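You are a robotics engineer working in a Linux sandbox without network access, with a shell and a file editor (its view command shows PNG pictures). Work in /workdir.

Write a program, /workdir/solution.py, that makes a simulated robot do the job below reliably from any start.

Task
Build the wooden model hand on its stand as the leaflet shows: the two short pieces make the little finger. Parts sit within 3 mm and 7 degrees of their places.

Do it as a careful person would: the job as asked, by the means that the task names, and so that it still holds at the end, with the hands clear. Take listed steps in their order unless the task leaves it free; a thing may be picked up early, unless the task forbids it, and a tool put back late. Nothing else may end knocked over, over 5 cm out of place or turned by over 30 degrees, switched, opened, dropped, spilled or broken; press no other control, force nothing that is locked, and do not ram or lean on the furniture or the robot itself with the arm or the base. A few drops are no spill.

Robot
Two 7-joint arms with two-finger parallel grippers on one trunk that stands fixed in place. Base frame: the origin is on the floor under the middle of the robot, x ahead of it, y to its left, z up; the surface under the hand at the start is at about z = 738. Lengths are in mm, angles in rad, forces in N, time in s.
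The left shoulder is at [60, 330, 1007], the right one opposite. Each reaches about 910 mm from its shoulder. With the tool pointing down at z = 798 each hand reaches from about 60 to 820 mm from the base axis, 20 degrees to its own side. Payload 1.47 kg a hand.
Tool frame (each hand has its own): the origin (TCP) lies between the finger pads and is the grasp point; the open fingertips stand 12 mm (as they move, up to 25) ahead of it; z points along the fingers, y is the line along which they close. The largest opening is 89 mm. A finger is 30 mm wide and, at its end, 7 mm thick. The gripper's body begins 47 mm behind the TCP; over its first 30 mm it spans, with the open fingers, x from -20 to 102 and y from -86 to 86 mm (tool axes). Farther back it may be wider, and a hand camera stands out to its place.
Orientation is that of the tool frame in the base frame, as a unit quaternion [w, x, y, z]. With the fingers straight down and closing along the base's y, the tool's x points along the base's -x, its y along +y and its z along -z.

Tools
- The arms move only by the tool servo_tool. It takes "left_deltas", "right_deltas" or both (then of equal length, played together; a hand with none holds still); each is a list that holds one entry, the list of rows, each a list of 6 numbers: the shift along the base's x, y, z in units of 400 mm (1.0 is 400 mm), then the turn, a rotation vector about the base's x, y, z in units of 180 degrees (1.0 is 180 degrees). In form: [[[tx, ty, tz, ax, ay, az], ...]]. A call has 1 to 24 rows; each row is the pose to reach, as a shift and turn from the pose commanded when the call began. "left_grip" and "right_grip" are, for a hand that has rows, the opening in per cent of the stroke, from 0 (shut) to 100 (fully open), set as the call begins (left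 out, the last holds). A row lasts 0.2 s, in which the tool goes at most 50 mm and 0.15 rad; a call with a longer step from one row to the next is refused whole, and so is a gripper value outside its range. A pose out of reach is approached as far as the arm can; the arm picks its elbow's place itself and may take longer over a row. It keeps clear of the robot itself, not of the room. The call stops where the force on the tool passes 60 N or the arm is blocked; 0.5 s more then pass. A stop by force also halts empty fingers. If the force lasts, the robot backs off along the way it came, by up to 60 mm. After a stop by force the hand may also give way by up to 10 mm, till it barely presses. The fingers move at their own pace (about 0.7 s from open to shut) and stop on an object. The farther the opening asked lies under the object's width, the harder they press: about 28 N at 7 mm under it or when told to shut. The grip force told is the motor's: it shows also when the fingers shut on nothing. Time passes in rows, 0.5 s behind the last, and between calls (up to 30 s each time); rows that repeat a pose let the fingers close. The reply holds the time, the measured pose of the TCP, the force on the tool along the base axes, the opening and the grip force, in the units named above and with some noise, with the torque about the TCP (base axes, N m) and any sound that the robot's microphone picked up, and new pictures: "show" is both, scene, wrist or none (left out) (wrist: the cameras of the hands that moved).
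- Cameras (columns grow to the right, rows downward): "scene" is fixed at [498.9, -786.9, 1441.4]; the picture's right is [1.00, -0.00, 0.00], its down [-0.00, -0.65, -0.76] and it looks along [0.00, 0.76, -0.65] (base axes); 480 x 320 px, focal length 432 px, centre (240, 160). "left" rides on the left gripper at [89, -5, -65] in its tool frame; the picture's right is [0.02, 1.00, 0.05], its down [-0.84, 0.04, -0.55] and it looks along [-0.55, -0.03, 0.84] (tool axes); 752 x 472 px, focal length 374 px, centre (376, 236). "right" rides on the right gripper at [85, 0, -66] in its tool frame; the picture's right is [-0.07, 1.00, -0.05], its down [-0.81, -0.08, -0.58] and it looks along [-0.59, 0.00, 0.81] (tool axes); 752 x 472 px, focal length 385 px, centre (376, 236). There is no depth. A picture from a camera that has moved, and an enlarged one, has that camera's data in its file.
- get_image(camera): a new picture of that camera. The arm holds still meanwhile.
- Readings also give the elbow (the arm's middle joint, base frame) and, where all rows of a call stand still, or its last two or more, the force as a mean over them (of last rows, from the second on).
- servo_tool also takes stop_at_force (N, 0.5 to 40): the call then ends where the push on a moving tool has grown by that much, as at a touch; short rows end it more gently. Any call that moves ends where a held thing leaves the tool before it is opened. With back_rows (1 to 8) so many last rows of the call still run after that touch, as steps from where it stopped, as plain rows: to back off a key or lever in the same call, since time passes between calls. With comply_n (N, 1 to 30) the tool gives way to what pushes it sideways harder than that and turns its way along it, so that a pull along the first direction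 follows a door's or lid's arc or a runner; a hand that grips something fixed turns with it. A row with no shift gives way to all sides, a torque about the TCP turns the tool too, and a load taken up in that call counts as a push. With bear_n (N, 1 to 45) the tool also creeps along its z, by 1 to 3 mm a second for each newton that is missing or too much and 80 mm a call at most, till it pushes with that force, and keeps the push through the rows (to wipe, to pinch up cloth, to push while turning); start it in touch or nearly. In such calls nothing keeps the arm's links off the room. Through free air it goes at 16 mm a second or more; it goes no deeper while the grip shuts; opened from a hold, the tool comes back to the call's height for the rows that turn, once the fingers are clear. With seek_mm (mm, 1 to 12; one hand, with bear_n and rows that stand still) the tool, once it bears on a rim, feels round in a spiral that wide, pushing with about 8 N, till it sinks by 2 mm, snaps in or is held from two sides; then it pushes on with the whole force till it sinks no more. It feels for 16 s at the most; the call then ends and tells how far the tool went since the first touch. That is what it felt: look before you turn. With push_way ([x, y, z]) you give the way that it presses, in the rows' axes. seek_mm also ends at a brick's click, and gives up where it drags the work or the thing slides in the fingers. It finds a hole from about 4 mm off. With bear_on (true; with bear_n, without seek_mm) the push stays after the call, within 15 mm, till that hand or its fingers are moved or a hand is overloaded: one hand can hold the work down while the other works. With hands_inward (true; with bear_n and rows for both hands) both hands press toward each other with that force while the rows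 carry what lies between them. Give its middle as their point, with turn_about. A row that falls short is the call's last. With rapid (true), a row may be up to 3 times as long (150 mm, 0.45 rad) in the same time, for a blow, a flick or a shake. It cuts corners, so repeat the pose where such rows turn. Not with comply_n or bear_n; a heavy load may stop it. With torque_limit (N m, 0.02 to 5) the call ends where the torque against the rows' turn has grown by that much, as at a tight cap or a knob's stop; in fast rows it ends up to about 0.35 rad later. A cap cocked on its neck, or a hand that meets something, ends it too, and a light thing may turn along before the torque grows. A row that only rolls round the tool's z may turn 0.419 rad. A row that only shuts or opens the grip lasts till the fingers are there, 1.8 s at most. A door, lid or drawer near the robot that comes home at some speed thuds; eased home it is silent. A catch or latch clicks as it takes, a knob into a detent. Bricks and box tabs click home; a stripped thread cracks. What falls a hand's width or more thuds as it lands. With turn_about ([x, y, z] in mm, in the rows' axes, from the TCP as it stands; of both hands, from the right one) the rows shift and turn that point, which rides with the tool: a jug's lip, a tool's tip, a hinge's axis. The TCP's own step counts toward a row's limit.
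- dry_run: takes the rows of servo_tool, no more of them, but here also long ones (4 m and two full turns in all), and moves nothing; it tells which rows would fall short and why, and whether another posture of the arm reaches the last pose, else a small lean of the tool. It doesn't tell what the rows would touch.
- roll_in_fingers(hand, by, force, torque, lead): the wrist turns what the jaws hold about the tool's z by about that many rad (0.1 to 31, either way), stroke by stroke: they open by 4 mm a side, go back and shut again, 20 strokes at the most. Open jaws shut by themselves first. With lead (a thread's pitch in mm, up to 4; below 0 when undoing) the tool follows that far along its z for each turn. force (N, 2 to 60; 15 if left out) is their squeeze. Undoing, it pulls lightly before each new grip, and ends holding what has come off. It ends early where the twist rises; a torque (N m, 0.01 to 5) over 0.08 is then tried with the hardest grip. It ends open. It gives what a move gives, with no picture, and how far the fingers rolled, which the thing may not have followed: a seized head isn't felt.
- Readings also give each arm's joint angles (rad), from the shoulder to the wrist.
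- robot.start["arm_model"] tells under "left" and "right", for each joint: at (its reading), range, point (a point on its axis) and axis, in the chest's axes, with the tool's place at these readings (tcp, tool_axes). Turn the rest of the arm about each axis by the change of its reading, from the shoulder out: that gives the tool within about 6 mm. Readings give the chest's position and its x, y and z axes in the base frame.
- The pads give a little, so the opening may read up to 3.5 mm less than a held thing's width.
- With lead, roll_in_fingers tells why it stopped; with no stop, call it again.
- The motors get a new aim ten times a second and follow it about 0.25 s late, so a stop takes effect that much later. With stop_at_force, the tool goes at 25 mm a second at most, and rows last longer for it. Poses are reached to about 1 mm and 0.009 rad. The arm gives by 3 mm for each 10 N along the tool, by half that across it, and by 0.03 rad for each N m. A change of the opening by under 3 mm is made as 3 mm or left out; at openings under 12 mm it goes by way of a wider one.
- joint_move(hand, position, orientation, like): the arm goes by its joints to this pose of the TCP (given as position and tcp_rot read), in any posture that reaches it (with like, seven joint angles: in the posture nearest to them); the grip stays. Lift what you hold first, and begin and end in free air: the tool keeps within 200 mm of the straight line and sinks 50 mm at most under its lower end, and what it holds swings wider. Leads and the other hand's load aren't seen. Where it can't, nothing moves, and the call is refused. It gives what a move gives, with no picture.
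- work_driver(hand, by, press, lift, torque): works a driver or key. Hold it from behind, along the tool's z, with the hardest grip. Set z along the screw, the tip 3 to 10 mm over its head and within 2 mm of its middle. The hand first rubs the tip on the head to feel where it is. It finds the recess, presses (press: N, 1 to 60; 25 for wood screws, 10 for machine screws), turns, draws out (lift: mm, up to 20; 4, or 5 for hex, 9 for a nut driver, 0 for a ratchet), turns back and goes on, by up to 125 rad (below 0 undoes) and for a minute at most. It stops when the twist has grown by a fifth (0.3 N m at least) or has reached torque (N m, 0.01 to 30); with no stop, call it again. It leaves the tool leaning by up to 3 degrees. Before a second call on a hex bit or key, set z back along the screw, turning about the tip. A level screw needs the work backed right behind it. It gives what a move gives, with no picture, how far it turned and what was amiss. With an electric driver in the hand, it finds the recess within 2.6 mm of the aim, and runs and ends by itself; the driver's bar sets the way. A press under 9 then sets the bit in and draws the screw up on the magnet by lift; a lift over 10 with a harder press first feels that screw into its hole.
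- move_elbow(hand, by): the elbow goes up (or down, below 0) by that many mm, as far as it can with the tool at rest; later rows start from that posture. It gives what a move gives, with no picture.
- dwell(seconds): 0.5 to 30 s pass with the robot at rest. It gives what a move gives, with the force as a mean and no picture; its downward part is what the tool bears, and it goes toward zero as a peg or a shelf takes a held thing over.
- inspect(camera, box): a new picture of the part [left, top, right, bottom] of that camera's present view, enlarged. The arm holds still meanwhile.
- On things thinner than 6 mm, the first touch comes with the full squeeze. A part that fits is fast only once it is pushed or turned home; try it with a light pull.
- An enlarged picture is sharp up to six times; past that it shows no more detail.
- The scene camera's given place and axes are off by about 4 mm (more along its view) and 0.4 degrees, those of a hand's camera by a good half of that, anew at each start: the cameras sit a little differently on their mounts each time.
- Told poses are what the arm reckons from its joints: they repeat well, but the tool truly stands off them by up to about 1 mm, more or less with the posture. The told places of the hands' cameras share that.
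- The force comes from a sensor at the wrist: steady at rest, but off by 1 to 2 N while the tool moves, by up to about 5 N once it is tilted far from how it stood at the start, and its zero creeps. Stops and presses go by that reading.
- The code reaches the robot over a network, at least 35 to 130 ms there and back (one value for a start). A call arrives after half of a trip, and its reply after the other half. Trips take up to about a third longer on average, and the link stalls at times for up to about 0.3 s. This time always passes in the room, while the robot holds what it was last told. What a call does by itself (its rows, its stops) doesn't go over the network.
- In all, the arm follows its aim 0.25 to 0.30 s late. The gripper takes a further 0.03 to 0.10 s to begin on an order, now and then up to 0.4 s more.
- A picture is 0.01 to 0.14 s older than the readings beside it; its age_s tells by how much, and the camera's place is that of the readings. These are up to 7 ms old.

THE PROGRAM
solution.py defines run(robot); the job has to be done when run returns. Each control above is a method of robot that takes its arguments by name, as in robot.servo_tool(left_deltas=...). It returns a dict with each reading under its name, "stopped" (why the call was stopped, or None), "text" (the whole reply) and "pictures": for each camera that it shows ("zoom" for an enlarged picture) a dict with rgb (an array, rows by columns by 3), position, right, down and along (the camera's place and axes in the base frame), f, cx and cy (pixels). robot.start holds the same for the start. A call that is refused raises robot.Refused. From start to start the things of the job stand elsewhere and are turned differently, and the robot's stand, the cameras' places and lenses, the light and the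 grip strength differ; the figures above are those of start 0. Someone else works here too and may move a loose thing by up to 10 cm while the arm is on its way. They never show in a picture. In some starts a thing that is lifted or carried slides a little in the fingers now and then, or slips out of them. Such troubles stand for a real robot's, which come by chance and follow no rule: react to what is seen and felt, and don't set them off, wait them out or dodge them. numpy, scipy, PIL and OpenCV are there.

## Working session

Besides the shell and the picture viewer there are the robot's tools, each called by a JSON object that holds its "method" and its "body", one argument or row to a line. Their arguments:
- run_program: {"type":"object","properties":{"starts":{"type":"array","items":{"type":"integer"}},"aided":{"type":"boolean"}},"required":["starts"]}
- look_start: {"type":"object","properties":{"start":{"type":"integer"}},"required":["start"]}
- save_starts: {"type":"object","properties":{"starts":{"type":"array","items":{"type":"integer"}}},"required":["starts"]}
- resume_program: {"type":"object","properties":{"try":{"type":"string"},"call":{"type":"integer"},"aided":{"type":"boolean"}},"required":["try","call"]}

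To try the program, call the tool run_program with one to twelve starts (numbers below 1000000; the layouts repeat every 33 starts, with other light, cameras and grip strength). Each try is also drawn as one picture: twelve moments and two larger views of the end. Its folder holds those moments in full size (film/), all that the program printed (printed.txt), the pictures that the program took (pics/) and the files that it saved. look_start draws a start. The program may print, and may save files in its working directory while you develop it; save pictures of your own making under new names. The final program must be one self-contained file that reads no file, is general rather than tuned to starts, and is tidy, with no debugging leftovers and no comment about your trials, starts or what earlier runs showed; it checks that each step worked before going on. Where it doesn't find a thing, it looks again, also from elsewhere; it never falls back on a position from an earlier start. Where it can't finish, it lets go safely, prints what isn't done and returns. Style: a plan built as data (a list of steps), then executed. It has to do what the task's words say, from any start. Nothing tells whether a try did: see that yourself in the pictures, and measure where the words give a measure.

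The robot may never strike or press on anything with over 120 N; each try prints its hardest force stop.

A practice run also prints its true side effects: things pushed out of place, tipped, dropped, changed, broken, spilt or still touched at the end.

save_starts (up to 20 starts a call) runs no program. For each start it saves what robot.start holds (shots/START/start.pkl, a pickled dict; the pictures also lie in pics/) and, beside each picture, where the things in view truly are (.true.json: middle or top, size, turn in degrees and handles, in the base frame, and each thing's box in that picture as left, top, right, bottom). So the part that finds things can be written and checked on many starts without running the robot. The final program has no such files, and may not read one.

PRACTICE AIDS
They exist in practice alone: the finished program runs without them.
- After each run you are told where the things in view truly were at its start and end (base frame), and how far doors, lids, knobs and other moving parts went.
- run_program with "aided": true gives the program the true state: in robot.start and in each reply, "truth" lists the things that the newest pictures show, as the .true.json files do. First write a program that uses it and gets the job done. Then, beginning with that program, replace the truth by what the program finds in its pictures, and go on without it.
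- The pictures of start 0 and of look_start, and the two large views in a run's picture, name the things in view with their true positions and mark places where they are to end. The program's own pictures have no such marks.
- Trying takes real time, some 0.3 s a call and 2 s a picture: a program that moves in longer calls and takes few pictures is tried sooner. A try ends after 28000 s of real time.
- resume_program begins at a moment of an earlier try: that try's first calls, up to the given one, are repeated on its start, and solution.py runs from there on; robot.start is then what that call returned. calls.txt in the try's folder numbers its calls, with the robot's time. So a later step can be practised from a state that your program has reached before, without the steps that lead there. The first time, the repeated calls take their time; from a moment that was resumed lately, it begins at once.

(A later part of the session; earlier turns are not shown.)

```bash
cd /workdir && cat src/g_*.py src/h_*.py
```

```text
# ----------------------------------------------- looking and moving about

EYE_HEIGHT = 1180.0
FIXED = np.full(6, 1e-4)

# Where the cameras go to look over the table and what they aim at, from its middle.
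TOUR = [((-270, 260), (-190, 200)), ((-130, 200), (-30, 110)), ((110, 170), (120, 90)), ((150, 0), (150, 0)),
        ((-150, 0), (-40, 0)), ((-290, 60), (-240, 50)), ((-270, -150), (-190, -110)),
        ((-130, -200), (-20, -110)), ((130, -200), (130, -110))]
TOUR_SHIFTS = [(0, 0), (40, -90), (-40, 90), (70, 30), (-60, -50)]


class Bench:
    """Both arms, the cameras, and what is known of the things on the table."""

    def __init__(self, robot):
        self.link = Link(robot)
        self.arms = {name: Arm(self.link, name) for name in ("left", "right")}
        self.lenses = robot.start["pictures"]
        self.optics = Optics()
        self.optics.balance("scene", self.lenses["scene"]["rgb"])
        self.table = EYE_HEIGHT - 165
        self.clutter = np.zeros((0, 4))
        self.stand = self.hand = None
        self.loose, self.spots, self.mistakes = [], [], []
        self.shifts = itertools.cycle(TOUR_SHIFTS)
        eye, along = camera_pose(self.lenses["scene"])[:3, [3, 2]].T
        self.middle = (eye + along * (860 - eye[2]) / along[2])[:2] + [40, 0]
        self.parks = {}

    @property
    def scale(self):
        return self.optics.scale

    def other(self, arm):
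        return next(other for other in self.arms.values() if other is not arm)

    def parts(self):
        return [part for part in (self.stand, self.hand, *self.loose) if part]

    def view(self, camera, picture, point=None):
        """The picture as a view, in which the arms hide what they stand in front of."""
        view = View(picture, camera, self.optics)
        depth = np.inf if point is None else view.project(point)[1]
        for arm in self.arms.values():
            for hull, margin in arm.hulls():
                if view.project(hull)[1].min() - margin < depth + 10:
                    view.paint(view.hidden, hull, margin)
            if arm.held and point is None:
                view.hidden |= view.cover(arm.held.solids(self.scale), 4)
        return view

    def picture(self, camera):
        picture = self.link.call("get_image", camera=camera)["pictures"][camera]
        self.optics.balance(camera, picture["rgb"])
        return self.view(camera, picture)

    def close_up(self, camera, point, radius):
        """An enlarged view of what lies around a point, in a list that is empty if it is out of sight."""
        lens, arm = self.lenses[camera], self.arms.get(camera)
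        local = carry(inverse(arm.pose @ arm.mount if arm else camera_pose(lens)), point)
        size = np.array(lens["rgb"].shape[1::-1])
        pixel = [lens["cx"], lens["cy"]] + lens["f"] * local[:2] / local[2]
        if local[2] < 40 or np.any(pixel < 0) or np.any(pixel > size):
            return []
        half = size / 2 * np.clip(2 * radius * lens["f"] / local[2] / size[1], 1 / 6, 0.95)
        pixel = np.clip(pixel, half, size - half)
        box = [round(v) for v in (*pixel - half, *pixel + half)]
        return [self.view(camera, self.link.call("inspect", camera=camera, box=box)["pictures"]["zoom"], point)]

    def close_ups(self, point, radius, arm=None):
        """Enlarged views from all cameras; places count as the camera of this arm sees them."""
        views = [view for camera in self.optics.trim for view in self.close_up(camera, point, radius)]
        for view in views:
            view.doubt = 0.2 if arm and view.camera == arm.name else 1.5
        return views

    def room(self, arm, without=None, parked=False):
        """What the arm must keep clear of; the other arm counts where it stands, or as parked."""
        other = self.other(arm)
        joints = self.parks[other] if parked else other.joints
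        hand = carry(other.frames(joints)[0], [[0, 0, 20], [0, 0, -50], [0, 0, -130], [85, 0, -90]])
        clouds = [self.clutter, padded(other.skeleton(joints), ARM_RADIUS + 15), padded(hand, 80)]
        clouds += [padded(part.points(SKIN, self.scale), 0) for part in self.parts() if part is not without]
        return Room(self.table, clouds)

    def travel(self, arm, joints):
        """Brings the arm to a posture on a free way."""
        move, rotvec = between(arm.pose, arm.frames(joints)[0])
        if np.linalg.norm(move) < 3 and np.linalg.norm(rotvec) < 0.03:
            return
        skin = self.scale * SKIN[arm.held.kind] if arm.held else np.zeros((1, 3))
        for posture in self.room(arm).route(arm, joints, np.array([skin.min(0), skin.max(0)])):
            arm.swing(posture)

    def visit(self, arm, joints):
        """Travels with one arm while the other one watches from its parking place."""
        self.travel(self.other(arm), self.parks[self.other(arm)])
        self.travel(arm, joints)

    def visited(self, arm, joints):
        """Visits a posture that can be done without; tells if the arm got there."""
        if joints is None:
            return False
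        try:
            self.visit(arm, joints)
        except Setback:
            return False
        return True

    def park(self):
        for arm, joints in self.parks.items():
            self.travel(arm, joints)

    def first_free(self, arm, tools):
        """The posture for the first of these poses that is in reach and in free air, or None."""
        room = self.room(arm, parked=bool(self.parks))
        for tool in tools:
            joints = arm.posture(tool)
            if joints is not None and min(room.hand_gap(tool, 40), room.arm_gap(arm, joints)) >= AMPLE:
                return joints
        return None

    def lookout(self, arm, eye, target):
        away = unit((eye - arm.shoulder) * [1, 1, 0])
        return self.first_free(arm, (arm.aimed(eye + out * away, target, roll)
                                     for out in (0, 40, -40, 90, -100) for roll in (0, 0.8, -0.8)))

    def aim_parks(self, target):
        parks = {arm: self.lookout(arm, np.array([430, 30 + 470 * arm.side, EYE_HEIGHT]), target)
                 for arm in self.arms.values()}
        self.parks = {arm: self.parks.get(arm, arm.joints) if joints is None else joints
                      for arm, joints in parks.items()}

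    def tour(self):
        """Whole pictures of the table from many sides; each tour goes by other places."""
        middle = np.clip(self.middle, [520, -200], [620, 330])
        if not self.stand:
            for arm in self.arms.values():
                arm.slide(nudged(arm.pose, max(0, EYE_HEIGHT - 95 - arm.pose[2, 3]) * Z), 40)
                arm.set_opening(14)
            self.aim_parks(np.r_[middle, TABLE_GUESS])
        middle = middle + next(self.shifts)
        self.park()
        views = [self.picture(name) for name in self.arms]
        for eye, target in sorted(TOUR, key=lambda stop: middle[1] + stop[0][1] <= 0):
            arm = self.arms["left" if middle[1] + eye[1] > 0 else "right"]
            joints = self.lookout(arm, np.r_[middle + eye, EYE_HEIGHT], np.r_[middle + target, TABLE_GUESS])
            if self.visited(arm, joints):
                views.append(self.picture(arm.name))
        return views

    def near_views(self, arm, point):
        """Views of the stand from close by, with the hand turned three ways."""
        outward = turn(heading(point - arm.shoulder) * Z)
        views = []
        for yaw, pitches in ((1.3, (0, 0.4, 0.8)), (0, (1.2, 1.4)), (-1.3, (0, 0.4, 0.8))):
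            joints = self.first_free(arm, (
                shift(point) @ outward @ turn(-pitch * Y) @ turn(yaw * Z) @ turn(np.pi * X)
                @ shift(-carry(arm.mount, distance * (Z - 0.12 * Y)))
                for distance in (230, 300, 400) for pitch in pitches))
            if self.visited(arm, joints):
                views += self.close_up(arm.name, point, 70)
        return views

    def calibrate(self, views):
        """Measures the table's height, the kit's size and the cameras' seats on the stand."""
        survey = Survey(views, table_height(views, TABLE_GUESS))
        stand = survey.find_large("stand", survey.stand_places())
        spread, unknown = [20, 20, 6, 1e-4, 1e-4, 0.5], ("scale", "left", "right")
        fit([stand], views, spread, (7, 6, 5, 4, 3, 3, 2, 2), calibrate=unknown)
        self.table = stand.pose[2, 3]
        self.clutter = Survey(views, self.table).clutter()
        middle = stand.middle(self.scale)
        self.aim_parks(middle)
        views = views + [view for arm in self.arms.values() for view in self.near_views(arm, middle)]
        fit([stand], views, spread, (5, 4, 3, 2, 2, 1.5, 1.5), calibrate=unknown)
        if stand.support < 0.45 or abs(self.scale - 1) > 0.15:
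            self.optics.reset()
            raise Setback("the stand could not be measured")
        for view in self.close_up("scene", middle, 85):
            fit([stand], [view], FIXED, (16, 12, 8, 5, 3, 2, 1.5), calibrate=["scene"])
        self.stand = stand

    def find_tenon(self):
        """Turns the stand's pose to where its tenon fits the close-ups best."""
        views = self.close_ups(carry(self.stand.pose, 45 * Z), 45)
        tries = [Part("stand", self.stand.pose @ spin) for spin in spins(16)[:8]]
        for part in tries:
            fit([part], views, UPRIGHT, (3, 2, 1.5, 1), self.loose)
        self.stand = max(tries, key=lambda part: part.support)

    def look_around(self, wanted):
        """Finds the stand, what is built on it, the wanted loose parts and all that is in the way."""
        views = self.tour()
        if not self.stand:
            self.calibrate(views)
        survey = Survey(views, self.table)
        wrist = self.scale * SEATS["wrist"][2, 3]
        if self.hand:
            built = self.hand.built
            hand = survey.match("palm", [self.hand.pose], built=built)
            self.hand = hand if hand.support > 0.45 else survey.find_large("palm", survey.stand_places(), wrist, built)
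            self.stand.pose = self.hand.pose @ shift(-wrist * Z)
            survey.accept(self.hand)
        else:
            self.stand = survey.find_large("stand", survey.stand_places())
        survey.accept(self.stand)
        self.aim_parks(self.stand.middle(self.scale))
        self.park()
        self.loose = []
        if "palm" in wanted:
            self.loose.append(survey.find_large("palm", survey.bulks(survey.wood[..., 2:16].mean(2))))
            survey.accept(self.loose[0])
        self.loose += survey.find_pieces([kind for kind in wanted if kind in PIECES], self.close_ups, self.mistakes)
        self.clutter, self.spots = survey.clutter(), survey.free_spots()
        if not self.hand:
            self.find_tenon()

    def wood_shares(self, part, views):
        """For each view that shows the part's place, how much of it looks like wood."""
        shares = []
        for view in views:
            pixels = view.project(part.points(INSIDE, self.scale))[0]
            seen = view.read(view.hidden, pixels, 1) == 0
            if seen.mean() > 0.6:
                shares.append(np.mean((view.read(view.warmth, pixels[seen]) > 0.05)
                                      | (view.read(view.light, pixels[seen]) > 240)))
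        return shares

    def check_unmoved(self):
        """Makes sure that the hands' cameras show wood wherever a part should be."""
        views = [self.picture(name) for name in self.arms]
        for part in self.parts():
            if max(self.wood_shares(part, views), default=1) < 0.4:
                raise Setback(f"the {part.kind} is no longer where it was")


# ---------------------------------------------------------------- building

ACTIONS_PER_STEP = 14
STEADY = np.array([0.2, 0.2, 0.2, 0.005, 0.005, 0.005])
SHIFTED = np.array([4, 4, 4, 0.05, 0.05, 0.05])
MOUNTED = np.array([4, 4, 2, 0.01, 0.01, 0.05])
SEEN = 0.35


def aligned(part, seat, keyed):
    """The part's pose on the seat that needs the least turning."""
    if keyed:
        return seat if part.pose[:3, 0] @ seat[:3, 0] > 0 else seat @ turn(np.pi * Z)
    axis, upright = part.pose[:3, 2], seat[:3, 2]
    return nudged(part.pose, seat[:3, 3] - part.pose[:3, 3], unit(np.cross(axis, upright)) * angle(axis, upright))


def misfit(pose, goal):
    """How far a pose lies beside the goal, above it and turned from it."""
    x, y, z = carry(inverse(goal), pose[:3, 3])
    return np.hypot(x, y), z, np.linalg.norm(between(pose, goal)[1])


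class Builder(Bench):
    """Carries out the steps of the plan."""

    def done(self):
        return [PLAN[0], *self.hand.built] if self.hand else []

    def undone(self):
        names = [step.name for step in self.done()]
        return [step for step in PLAN if step.name not in names]

    def loaded_arm(self):
        return next((arm for arm in self.arms.values() if arm.held), None)

    def perform(self, step):
        """Works on a step till it is done; after a setback, it looks around anew."""
        stale = not any(part.kind == step.kind for part in self.loose)
        for _ in range(ACTIONS_PER_STEP):
            arm = self.loaded_arm()
            try:
                if stale:
                    wanted = [other.kind for other in self.undone()]
                    self.look_around(wanted[1:] if arm else wanted)
                    stale = False
                if not arm:
                    self.pick(self.choose(step))
                elif self.deliver(arm, step):
                    return True
            except Setback as setback:
                print(f"{step.name}: {setback}")
                stale = True
        return False

    def goals(self, step):
        """Where the step's part may be put. The hand's camera sees most from the free side."""
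        seat = (self.hand or self.stand).seat(step, self.scale)
        if self.hand:
            return places(step.kind, seat, seat[:3, 2], 0.0 if step.kind == "thumb" else 0.4)
        poses = [seat @ spin for spin in spins(2)]
        return [Place(0.5 + 0.5 * pose[:2, 0] @ unit(pose[:2, 3]), pose, Z) for pose in poses]

    def rests(self, kind):
        """Poses in which a part may be stood on the table for a while."""
        return [shift(spot) @ spin for spot in self.spots for spin in spins(1 if kind in PIECES else 6)]

    def rooms(self, part):
        return {arm: self.room(arm, part, parked=True) for arm in self.arms.values()}

    def leads_on(self, part, rest, goals):
        """Whether the part, once it stands in this pose, can be brought to one of the goals."""
        return bool(best_move(self.rooms(part), Part(part.kind, rest), grips_on(part.kind, self.scale), goals))

    def choose(self, step):
        """Plans how to take a part for the step: straight to its seat, else by way of the table."""
        parts = [part for part in self.loose if part.kind == step.kind]
        if not parts:
            raise Setback(f"no {step.kind} is in sight")
        grips, goals = grips_on(step.kind, self.scale), self.goals(step)
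        moves = [best_move(self.rooms(part), part, grips, goals) for part in parts]
        if any(moves):
            return min(filter(None, moves), key=lambda move: (move.part.pose[2, 2] > 0.7, move.cost))
        for part, rest in itertools.product(parts, self.rests(step.kind)):
            move = best_move(self.rooms(part), part, grips, places(part.kind, rest, Z))
            if move and self.leads_on(part, rest, goals):
                return move
        raise Setback(f"no grip on the {step.kind} is in reach")

    def identify(self, arm, part):
        """Measures a loose part from close by, and makes sure that it is of its kind."""
        views = self.close_ups(part.middle(self.scale), 15 + 0.6 * HEIGHT[part.kind], arm)
        around = [other for other in self.parts() if other is not part]
        fit([part], views, freedom(part), (8, 6, 4, 2.5, 1.5, 1), around)
        rivals = [Part(kind, part.pose) for kind in PIECES if kind != part.kind and part.kind in PIECES]
        for rival in rivals:
            fit([rival], views, freedom(rival), (4, 2, 1), around)
        if part.support < max([SEEN] + [rival.support for rival in rivals]):
            self.mistakes.append(part)
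            raise Setback(f"what was taken for the {part.kind} does not look like it from close by")

    def pick(self, move):
        """Takes the part and lifts it, unless it turns out to lie elsewhere than planned."""
        _, arm, part, grip, take, _ = move
        grasp = inverse(part.pose) @ take.tool
        arm.set_opening(grip.width + SPARE)
        self.visit(arm, take.empty)
        self.check_unmoved()
        self.identify(arm, part)
        hover = arm.pose
        move, rotvec = between(take.tool, part.pose @ grasp)
        if np.linalg.norm(move) > 6 or np.linalg.norm(rotvec) > 0.15:
            return
        try:
            arm.slide(part.pose @ grasp @ shift((10 - BACK_OFF) * Z))
            if arm.slide(part.pose @ grasp, 5, force=8):
                raise Setback(f"the hand met something on its way to the {part.kind}")
            views = self.close_up(arm.name, part.middle(self.scale), 15 + 0.6 * HEIGHT[part.kind])
            if views:
                fit([part], views, freedom(part), around=self.parts())
                if part.support < 0.2:
                    raise Setback(f"the {part.kind} is not between the fingers")
                aside = carry(inverse(arm.pose) @ part.pose, grasp[:3, 3])[1]
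                if abs(aside) > 0.7:
                    arm.slide(arm.pose @ shift(np.clip(aside, -4, 4) * Y))
            arm.set_opening(0)
            if not -4.5 < arm.opening - grip.width < 2:
                arm.set_opening(grip.width + SPARE)
                raise Setback(f"the fingers did not close on the {part.kind}")
        except Setback:
            arm.slide(hover)
            raise
        self.loose.remove(part)
        arm.hold(part, grip.width)
        arm.servo([(height * take.place.up, np.zeros(3)) for height in (2, 5, 9, 14, 22, 35, 50, 65, LIFT)])

    def deliver(self, arm, step):
        """Puts the held part on its seat, or on the table for a new grip; tells if it is on its seat."""
        room, goals = self.room(arm, parked=True), self.goals(step)
        reach = room.best_reach(arm, arm.grip, ranked(arm, arm.grip, goals), 0.1)
        if reach:
            return self.put(arm, reach, step)
        for rest in self.rests(step.kind):
            reach = room.best_reach(arm, arm.grip, ranked(arm, arm.grip, places(step.kind, rest, Z)), 0.1)
            if reach and self.leads_on(arm.held, rest, goals):
                self.put(arm, reach)
                return False
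        self.let_go(arm)
        raise Setback(f"the {step.kind} needs another grip")

    def sight(self, arm, reach, step):
        """Measures the held part against what it goes onto; returns the pose that it is to reach."""
        held, base = arm.held, self.hand or self.stand
        parts = [held, base] if step else [held]
        low, high = reach.place.pose[:3, 3], held.middle(self.scale)
        views = self.close_ups((low + high) / 2, 30 + np.linalg.norm(high - low) / 2, arm)
        if not views:
            raise Setback(f"no camera shows the {held.kind}")
        poses, tries = [part.pose for part in parts], []
        for spread, slid, swung in [(STEADY, 0, 0), *itertools.product([SHIFTED], (0, 9, 18), (0, 0.3, -0.3))]:
            for part, pose in zip(parts, poses):
                part.pose = pose
            held.pose = nudged(held.pose, -slid * Z, swung * arm.pose[:3, 1], carry(arm.pose, 12 * Z))
            fit(parts, views, [spread, MOUNTED][:len(parts)], (7, 5, 3.5, 2.5, 1.5, 1, 1), self.parts())
            support = (held.support + 0.1 * (spread is STEADY)) * (parts[-1].support > SEEN)
            tries.append((support, [part.pose for part in parts]))
            if support > (0.82 if spread is STEADY else 0.62):
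                break
        support, found = max(tries, key=lambda entry: entry[0])
        for part, pose in zip(parts, found if support > SEEN else poses):
            part.pose = pose
        if support <= SEEN:
            raise Setback(f"the {held.kind} or its seat is not where it should be")
        arm.hold(held, arm.grip.width)
        seat = base.seat(step, self.scale) if step else reach.place.pose
        return aligned(held, seat, step and not self.hand)

    def put(self, arm, reach, step=None):
        """Sets the held part on the step's seat or on the table; tells if it got there."""
        held, up = arm.held, reach.place.up
        pin = self.scale * (0 if not step else PEG_LENGTH if self.hand else TENON_LENGTH)
        self.visit(arm, reach.loaded)
        goal = self.sight(arm, reach, step)
        move, rotvec = between(reach.tool, goal @ arm.grip.tool)
        if np.linalg.norm(move) > 6 or np.linalg.norm(rotvec) > 0.2:
            return False
        try:
            arm.slide(nudged(goal, (LIFT - 8) * up) @ arm.grip.tool)
            for _ in range(3):
                if arm.slide(nudged(goal, (pin + 4) * up) @ arm.grip.tool, 5, force=7):
                    raise Setback(f"the {held.kind} met something on its way down")
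                goal = self.sight(arm, reach, step)
                aside, _, turned = misfit(held.pose, goal)
                if aside < 1.0 and turned < 0.03:
                    break
            self.press_home(arm, goal, pin)
        except Setback:
            arm.slide(nudged(arm.pose, (LIFT - misfit(held.pose, goal)[1]) * up), 10)
            raise
        arm.held = None
        arm.set_opening(arm.grip.width + SPARE)
        arm.servo([(-back * arm.pose[:3, 2], np.zeros(3)) for back in (3, 8, 16, 28, 42, 60, BACK_OFF)])
        held.pose = goal
        if not step:
            self.loose.append(held)
        elif not self.sits(step, held, arm):
            raise Setback(f"the {held.kind} does not sit in its place")
        elif self.hand:
            self.hand.built.append(step)
        else:
            self.hand = held
        return True

    def press_home(self, arm, goal, pin):
        """Lowers the held part onto its pin, and feels for the hole if it stops on top."""
        up = goal[:3, 2]

        def gap():
            return misfit(arm.held.pose, goal)[1]

        aside = goal[:3, 3] + gap() * up - arm.held.pose[:3, 3]
        depths = [0, *np.linspace(1, gap() + 2, int(min(gap(), 36) / 1.8) + 2)]
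        arm.servo([(aside - depth * up, np.zeros(3)) for depth in depths], stop_at_force=4)
        if pin and gap() > pin - 4:
            arm.servo([(np.zeros(3), np.zeros(3))] * 2, bear_n=6, seek_mm=3, push_way=(-up).tolist())
        if 1.5 < gap() < pin - 3:
            arm.slide(nudged(arm.pose, -(gap() + 7) * up), 2, force=12)
        if gap() > 2.5:
            raise Setback(f"the {arm.held.kind} stopped {gap():.0f} mm short of its place")

    def sits(self, step, part, arm=None):
        """Whether the cameras show the part on the step's seat."""
        base = self.hand or self.stand
        views = self.close_ups(part.pose[:3, 3], 20 + HEIGHT[part.kind], arm)
        if not views:
            return False
        fit([part, base], views, [SHIFTED, MOUNTED], (4, 2.5, 1.5, 1, 1), self.parts())
        aside, above, turned = misfit(part.pose, aligned(part, base.seat(step, self.scale), False))
        return part.support > SEEN and np.hypot(aside, above) < 3 and turned < np.radians(7)

    def let_go(self, arm):
        """Lowers the held part onto a free spot till it touches, and opens the fingers."""
        for spot in self.spots:
            lowest = arm.held.points(SKIN, self.scale)[:, 2].min()
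            joints = self.first_free(arm, [nudged(arm.pose, spot + 60 * Z - [*arm.pose[:2, 3], lowest], yaw * Z)
                                           for yaw in (0, 0.8, -0.8)])
            if joints is not None:
                self.visit(arm, joints)
                break
        hover = arm.pose
        arm.slide(nudged(hover, (self.table - hover[2, 3]) * Z), 5, force=4)
        arm.held = None
        arm.set_opening(arm.grip.width + SPARE)
        arm.slide(arm.pose @ shift(-40 * Z), 10)
        arm.slide(nudged(arm.pose, LIFT * Z))

    def review(self):
        """With the hands clear, strikes from the built pieces those whose places show empty."""
        self.park()
        views = self.close_ups(carry(self.hand.pose, 100 * Z), 95)
        for step in list(self.hand.built):
            if min(self.wood_shares(Part(step.kind, self.hand.seat(step, self.scale)), views), default=1) < 0.4:
                self.hand.built.remove(step)

    def leave(self):
        """Lets go of anything still held, and takes the hands away."""
        try:
            if self.loaded_arm():
                self.let_go(self.loaded_arm())
            self.park()
        except Setback as setback:
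            print(setback)


def run(robot):
    builder = Builder(robot)
    for _ in range(2):
        if builder.undone() and all(builder.perform(step) for step in builder.undone()):
            builder.review()
    builder.leave()
    undone = [step.name for step in builder.undone()]
    print("Not done: " + ", ".join(undone) if undone else "The hand is built.")
```

```bash
cd /workdir && cat dev/trace.py dev/lib.py dev/ed.py dev/sum.py dev/fn.sh dev/show.py dev/mkworlds.py mk.sh; ls runs | tail -20; df -h . | tail -1
```

```text
# ---- dev tracing (not part of the final program)
import pickle as _pk, time as _tm, traceback as _tb
np.set_printoptions(precision=2, suppress=True, linewidth=200)
_run, _fit, _B, _REC, _TRUE, _N = run, fit, [], [], {}, [0]
def _wrap(cls, name, after=None, before=None):
    f = getattr(cls, name)
    def g(self, *a, **k):
        if before: before(self, *a, **k)
        r = f(self, *a, **k)
        if after: after(self, r, *a, **k)
        return r
    setattr(cls, name, g)
def _p(*a): print(f"[{_N[0]} t{_B[0].link.readings['time']:.0f} c{_tm.process_time():.0f}]", *a, flush=True)
def _called(self, r, control, **k):
    _N[0] += 1
    if r.get('stopped'): _p('  STOP', control, r['stopped'])
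    if k.get('seek_mm'): _p('  SEEK', r['text'][:300].replace('\n', ' '))
    for l in r['text'].split('\n'):
        if 'sound' in l or 'heard' in l: _p('  SOUND', l)
_wrap(Link, 'call', _called)
_call = Link.call
def _call2(self, control, **k):
    try: return _call(self, control, **k)
    except Setback as e:
        _p('  REFUSED', e, *([k['hand'], self.readings[k['hand'] + '_position'], self.readings[k['hand'] + '_joint angles'], np.array(k['position']), np.array(k['like'])] if control == 'joint_move' else [])); raise
Link.call = _call2
_wrap(Bench, '__init__', lambda s, r, *a: _B.append(s))
def _viewed(s, v, camera, picture, point=None):
    v.n = _N[0]; v.gain = s.optics.gains[camera].copy()
_wrap(Bench, 'view', _viewed)
def _pack(v): return dict(camera=v.camera, n=v.n, told=v.told, f=v.f, middle=v.middle, jpg=cv2.imencode('.png' if _N[0] < 0 else '.jpg', v.rgb, [1, 98, 7, 0x111111])[1], hidden=cv2.imencode('.png', v.hidden)[1], gain=v.gain, doubt=v.doubt)
_SEENV = {}
def fit(parts, views, spread=UPRIGHT, reaches=(6, 4, 2.5, 1.5, 1), around=(), calibrate=()):
    import sys
    who = sys._getframe(1).f_code.co_name
    pp = lambda ps: [(p.kind, p.pose.copy(), [s.name for s in p.built], p.support) for p in ps]
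    before = pp(parts); op = views[0].optics; o0 = (op.scale, {k: v.copy() for k, v in op.trim.items()})
    _fit(parts, views, spread, reaches, around, calibrate)
    for v in views:
        if v.n not in _SEENV: _SEENV[v.n] = _pack(v)
    if who == 'match': return
    _REC.append(dict(n=_N[0], who=who, before=before, after=pp(parts), around=pp([p for p in around if p not in parts]), views=[v.n for v in views], slack=[v.slack for v in views], spread=spread, reaches=reaches, calibrate=calibrate, optics=o0))
    if who == 'find_tenon': return
    _p(' ', who, ''.join(v.camera[0] for v in views), *[f"{p.kind} {p.support:.2f} d{between(b[1], p.pose)[0].round(1)} r{np.degrees(between(b[1], p.pose)[1]).round(1)}" for p, b in zip(parts, before)], *([op.scale, op.trim] if calibrate == ['scene'] else []))
def _state(s):
    pp = lambda p: p and (p.kind, p.pose.copy(), [t.name for t in p.built], p.support)
    return dict(n=_N[0], who='state', readings={k: v for k, v in s.link.readings.items() if k != 'pictures'}, table=s.table, clutter=np.float32(s.clutter), spots=s.spots, stand=pp(s.stand), hand=pp(s.hand), loose=[pp(p) for p in s.loose],
                parks={a.name: j for a, j in s.parks.items()}, optics=(s.scale, {k: v.copy() for k, v in s.optics.trim.items()}), held={a.name: (pp(a.held), tuple(a.grip)) for a in s.arms.values() if a.held})
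_wrap(Bench, 'tour', lambda s, r: _REC.append(dict(n=_N[0], who='tour', views=[v.n for v in r])) or [_SEENV.setdefault(v.n, _pack(v)) for v in r])
_wrap(Bench, 'look_around', lambda s, r, w: _p('SURVEY table %.1f' % s.table, *[f"\n     {p.kind} {p.middle(s.scale).round()} up {p.pose[2,2]:.1f} yaw {np.degrees(heading(p.pose[:, 0])):.0f} m{p.merit:.2f} s{p.support:.2f}" for p in s.parts()]))
def _gr(t): return f"tcp{t[:3,3].round(1)} z{t[:3,2].round(2)}"
_wrap(Builder, 'choose', lambda s, m, step: _p('CHOOSE', step.name, m.arm.name, m.part.pose[:3, 3].round(), f"cost {m.grip.cost:.1f}+{m.take.cost:.1f}+{m.give.cost:.1f}", _gr(m.grip.tool), 'to', m.give.tool[:3, 3].round()), lambda s, step: _REC.append(_state(s)))
_wrap(Builder, 'deliver', None, lambda s, arm, step: _REC.append(_state(s)))
_wrap(Builder, 'put', None, lambda s, arm, reach, step=None: _p(' PUT', step and step.name, f"open {arm.opening - arm.grip.width:.1f} cost {reach.cost:.1f}", _gr(reach.tool), 'x', reach.tool[:3, 0].round(1)))
_wrap(Builder, 'press_home', lambda s, r, arm, goal, pin: _p('  home', np.array(misfit(arm.held.pose, goal)), s.link.readings[arm.name + '_ft_force']), lambda s, arm, goal, pin: _p('  above', np.array(misfit(arm.held.pose, goal)), s.link.readings[arm.name + '_ft_force']))
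def run(robot):
    try:
        _run(robot)
    except Exception:
        print('CRASH', _tb.format_exc())
    _p('END')
    start = {**robot.start, 'pictures': {n: {**p, 'rgb': np.zeros(p['rgb'].shape[:2] + (0,))} for n, p in robot.start['pictures'].items()}}
    _pk.dump((start, _REC, _SEENV), open('rec.pkl', 'wb'))
    print('\n' * 3000)
import glob,sys,time
sys.path.insert(0,'/workdir/dev')
for f in sorted(glob.glob('/workdir/src/[a-y]_*.py')): exec(compile(open(f).read(),f,'exec'))
from pk import *; from sheet import sheet; from tab import load
np.set_printoptions(precision=2,suppress=True,linewidth=170)
KIND={'wrist stand':'stand','wooden palm':'palm','thick thumb':'thumb','long finger joint':'long joint','short finger joint':'short joint','long fingertip':'long tip','short fingertip':'short tip'}
def true_part(t):
    P=shift([*t['centre'][:2],t['foot_top_z'][0]])@turn(Z*np.radians(t['yaw']))
    if 'palm' in t['name']: P=P@shift(X*7.9*t['size'][2]/95)
    return Part(KIND[t['name']],P)
def overlay(v,parts,around=(),k=1):
    o=cv2.resize(np.ascontiguousarray(v.rgb[...,::-1]),None,fx=k,fy=k,interpolation=cv2.INTER_CUBIC)
    for p in parts:
        e=v.edges(p,v.surroundings(p,[*parts,*around]),1.2)
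        if e is None: continue
        for (x,y),g,r,t in zip(v.project(e.points)[0],e.gap,e.grain,e.trust):
            cv2.circle(o,(int(((x+.5)*k-.5)*16),int(((y+.5)*k-.5)*16)),14,((255,60,0) if t>.5 else (255,255,0)) if t and abs(g)<0.4+0.8*r else (0,0,255),-1,cv2.LINE_AA,4)
    return o
class _R: pass
def survey_data(L):
    S=pickle.load(open(glob.glob(f'/workdir/runs/01[1-4]_start{132+L}/survey.pkl')[0],'rb'))
    r=_R(); r.start={**S[0][2],'pictures':{n:p for n,p,_ in S[:3]}}
    link=Link(r); arms={n:Arm(link,n) for n in('left','right')}; op=Optics(); views=[]; T={}
    for n,p,rd in S:
        link.readings=rd; op.balance(n,p['rgb']); v=View(p,n,op)
        for a in arms.values():
            for h,m in a.hulls(): v.paint(v.hidden,h,m)
        views.append(v)
        for t in rd.get('truth') or []:
            if 'centre' in t: T[(t['name'],round(t['centre'][0]/15),round(t['centre'][1]/15))]=t
    U=[]
    for t in T.values():
        if not any(u['name']==t['name'] and np.linalg.norm(np.subtract(u['centre'],t['centre']))<12 for u in U): U.append(t)
    return views,U,arms
def crops(views,parts,r=70,size=150,around=()):
    out=[]
    for v in views:
        px,d=v.project(parts[0].middle(v.optics.scale)); h=r*v.f/d; k=size/2/h
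        if d<20 or k>8: out.append(np.zeros((size,size,3),np.uint8)); continue
        o=overlay(v,parts,around,k); hid=cv2.resize(v.hidden,o.shape[1::-1])>0; o[hid]=o[hid]//2+np.uint8([60,0,60])
        out.append(cv2.warpAffine(o,np.float32([[1,0,size/2-px[0]*k],[0,1,size/2-px[1]*k]]),(size,size)))
    return out
STEP={s.name:s for s in PLAN}
class Rec:
    def __init__(s,run):
        s.dir=sorted(glob.glob(f'/workdir/runs/{run}' if '_' in str(run) else f'/workdir/runs/*_start{run}'))[-1]; s.start,s.recs,s.V=pickle.load(open(s.dir+'/rec.pkl','rb'))
    def at(s,n,who=None): return [r for r in s.recs if r['n']==n and (r['who']==who if who else r['who'] not in('state','tour'))]
    def optics(s,r): op=Optics(); op.scale=r['optics'][0]; op.trim={k:v.copy() for k,v in r['optics'][1].items()}; return op
    def view(s,n,op):
        d=s.V[n]; op.gains[d['camera']]=d['gain']; T=d['told']
        v=View(dict(rgb=cv2.imdecode(d['jpg'],1),position=T[:3,3],right=T[:3,0],down=T[:3,1],along=T[:3,2],f=d['f'],cx=d['middle'][0]+.5,cy=d['middle'][1]+.5),d['camera'],op)
        v.hidden=cv2.imdecode(d['hidden'],0); v.doubt=d['doubt']; return v
    def part(s,t):
        if not t: return None
        p=Part(t[0],t[1].copy(),[STEP[n] for n in t[2]]); p.support=t[3]; return p
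    def builder(s,r):
        rb=_R(); rb.start={**s.start,'pictures':{n:{**p,'rgb':np.zeros(p['rgb'].shape[:2]+(3,),np.uint8)} for n,p in s.start['pictures'].items()}}
        b=Builder(rb); b.link.readings=r['readings']; b.optics=s.optics(r); b.table,b.clutter,b.spots=r['table'],r['clutter'],r['spots']
        b.stand,b.hand,b.loose=s.part(r['stand']),s.part(r['hand']),[s.part(p) for p in r['loose']]; b.parks={b.arms[n]:j for n,j in r['parks'].items()}
        for n,(p,g) in r['held'].items(): b.arms[n].held,b.arms[n].grip=s.part(p),Grip(*g)
        return b
def shade(v,o): h=cv2.resize(v.hidden,o.shape[1::-1])>0; o[h]=o[h]//2+np.uint8([60,0,60]); return o
def world(L):
    R=Rec.__new__(Rec); R.start,r=pickle.load(open(f'/workdir/dev/worlds/{L}.pkl','rb')); return R.builder(r)
def plan_view(b,size=250):
    im=np.zeros((400,520,3),np.uint8); at=lambda p:(int((620-p[1])/2.4),int((1100-p[0])/2.4))
    for p in b.clutter[np.argsort(b.clutter[:,2])]:
        h=p[2]-b.table
        if p[3]<40: cv2.circle(im,at(p),1,(120,120,120) if p[3]>10 else (255,120,0) if p[3]==2 else (0,int(max(0,255-1.6*h)),255),-1)
    for q in b.parts():
        for p in q.points(SKIN,b.scale)[::3]: cv2.circle(im,at(p),1,(255,255,255),-1)
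    for p in b.spots: cv2.circle(im,at(p),5,(0,255,0),2)
    return im
def sub(p,*pairs):
    import glob
    p=glob.glob('/workdir/src/'+p+'_*.py')[0] if len(p)==1 else p; s=open(p).read()
    for a,b in pairs:
        if isinstance(a,tuple): i=s.index(a[0]); s=s[:i]+b+s[s.index(a[1],i) if a[1] else len(s):]
        else: assert s.count(a)==1,(p,a,s.count(a)); s=s.replace(a,b)
    open(p,'w').write(s)
# sum.py RUN : one short report per try of that run number
import sys,glob,re,shutil,numpy as np
for d in sorted(sum((glob.glob(f'/workdir/runs/{int(a):03d}_*') for a in sys.argv[1:]),[])):
    shutil.rmtree(d+'/pics',ignore_errors=True)
    L=[l.rstrip() for l in open(d+'/printed.txt') if l.strip()]
    def sup(who,i=0):
        seen={}
        for l in L:
            if f'   {who} ' in l:
                v=re.findall(r' (\d\.\d\d) d\[',l); n=int(l[1:].split()[0])
                if len(v)>i: seen[n]=max(seen.get(n,0),float(v[i]))
        n=min(seen,key=seen.get,default=0); return f'{seen.get(n,0):.2f}@{n}'
    sv=[float(m) for l in L for m in re.findall(r' m(\d\.\d\d) s',l) if 'stand' not in l and 'palm' not in l]
    print('==',d.split('/')[-1],L[-1],L[-2][:60],'| surveys',sum('SURVEY' in l for l in L),'merit',min(sv,default=0),'id',sup('identify'),'pick',sup('pick'),'held',sup('sight'),'base',sup('sight',1),'sits',sup('sits'),'rests',sum('PUT None' in l for l in L))
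    ev=[l for l in L[:-2] if not l.startswith(('[','     ')) or re.search('STOP|SEEK|SOUND|REFUSED',l)]
    for l in ev[:9]: print('    ',re.sub('the force on the tool changed.*','force',re.sub('SEEK.*','SEEK',l))[:130])
    if len(ev)>9: print('     ...',len(ev),ev[-1][:200])
s () 
{ 
    grep -v '^$' runs/$1/printed.txt | awk -v a=$2 -v b=$3 '{n=substr($1,2)+0; if(substr($1,1,1)=="[") c=n; if(c>=a&&c<=b) print}' | grep -v identify | cut -c1-175
}
# show.py start n [n...] : overlays of the fits recorded after call n
exec(open('/workdir/dev/lib.py').read())
ims=[]
for a in sys.argv[1:]:
    run,*ns=a.split(':'); R=Rec(run)
    for n in map(int,ns):
        r=max(R.at(n),key=lambda r:r['after'][0][3]+(r['after'][0][0]==R.at(n)[0]['after'][0][0])); op=R.optics(r); row=[]
        for k,sl in list(zip(r['views'],r['slack']))[-3:]:
            v=R.view(k,op); v.slack=sl; row.append(shade(v,overlay(v,[R.part(p) for p in r['after']],[R.part(p) for p in r['around']])))
        print(n,r['who'],[(p[0],round(p[3],2)) for p in r['after']],np.round(r['slack'][-3:],1).tolist())
        ims+=row+[row[0]*0]*(3-len(row))
sheet(ims,cols=3,w=480,rot=False)
import os; os.environ['OMP_NUM_THREADS']=os.environ['OPENBLAS_NUM_THREADS']='1'
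exec(open('/workdir/dev/lib.py').read()); cv2.setNumThreads(1)
for L in map(int,sys.argv[1:]):
    views,T,arms=survey_data(L); hv=[v for v in views if v.camera!='scene']; op=hv[0].optics
    tp=[t for t in T if t['name'] in KIND]; op.scale=[t for t in tp if 'palm' in t['name']][0]['size'][0]/102.3
    parts=[true_part(t) for t in tp]; st=[p for p in parts if p.kind=='stand'][0]
    fit([p for p in parts if p.kind not in PIECES],hv,[2,2,.1,1e-4,1e-4,.5],(7,5,4,3,2,2),calibrate=('left','right'))
    S=Survey(hv,st.pose[2,3])
    for i,(p,t) in enumerate(zip(parts,tp)):
        if t['tilt']>45: parts[i]=S.match(p.kind,S.guesses(p.kind,np.array(t['centre'][:2]),[0])[0])
    for p in parts: S.accept(p)
    start=arms['left'].link.robot.start
    start={**start,'pictures':{n:{**p,'rgb':np.zeros(p['rgb'].shape[:2]+(0,))} for n,p in start['pictures'].items()}}
    pp=lambda p:(p.kind,p.pose,[],1)
    r=dict(readings={k:v for k,v in start.items() if k!='pictures'},table=S.table,clutter=np.float32(S.clutter()),spots=S.free_spots(),stand=pp(st),hand=None,loose=[pp(p) for p in parts if p is not st],parks={},optics=(op.scale,op.trim),held={})
    os.makedirs('/workdir/dev/worlds',exist_ok=True); pickle.dump((start,r),open(f'/workdir/dev/worlds/{L}.pkl','wb')); print(L,len(parts),len(r['clutter']),len(r['spots']),round(op.scale,2),end=' | ')
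cd /workdir; cat src/[a-h]_*.py dev/trace.py > solution.py && python3 -c "import solution" && wc -l solution.py
013_start152
013_start153
013_start154
014_start155
014_start156
014_start157
014_start158
014_start159
014_start160
014_start161
014_start162
014_start163
014_start164
015_start0
016_start1
016_start2
016_start3
016_start4
016_start5
016_start9
/dev/vda        252G  2.8G   79G   4% /
```

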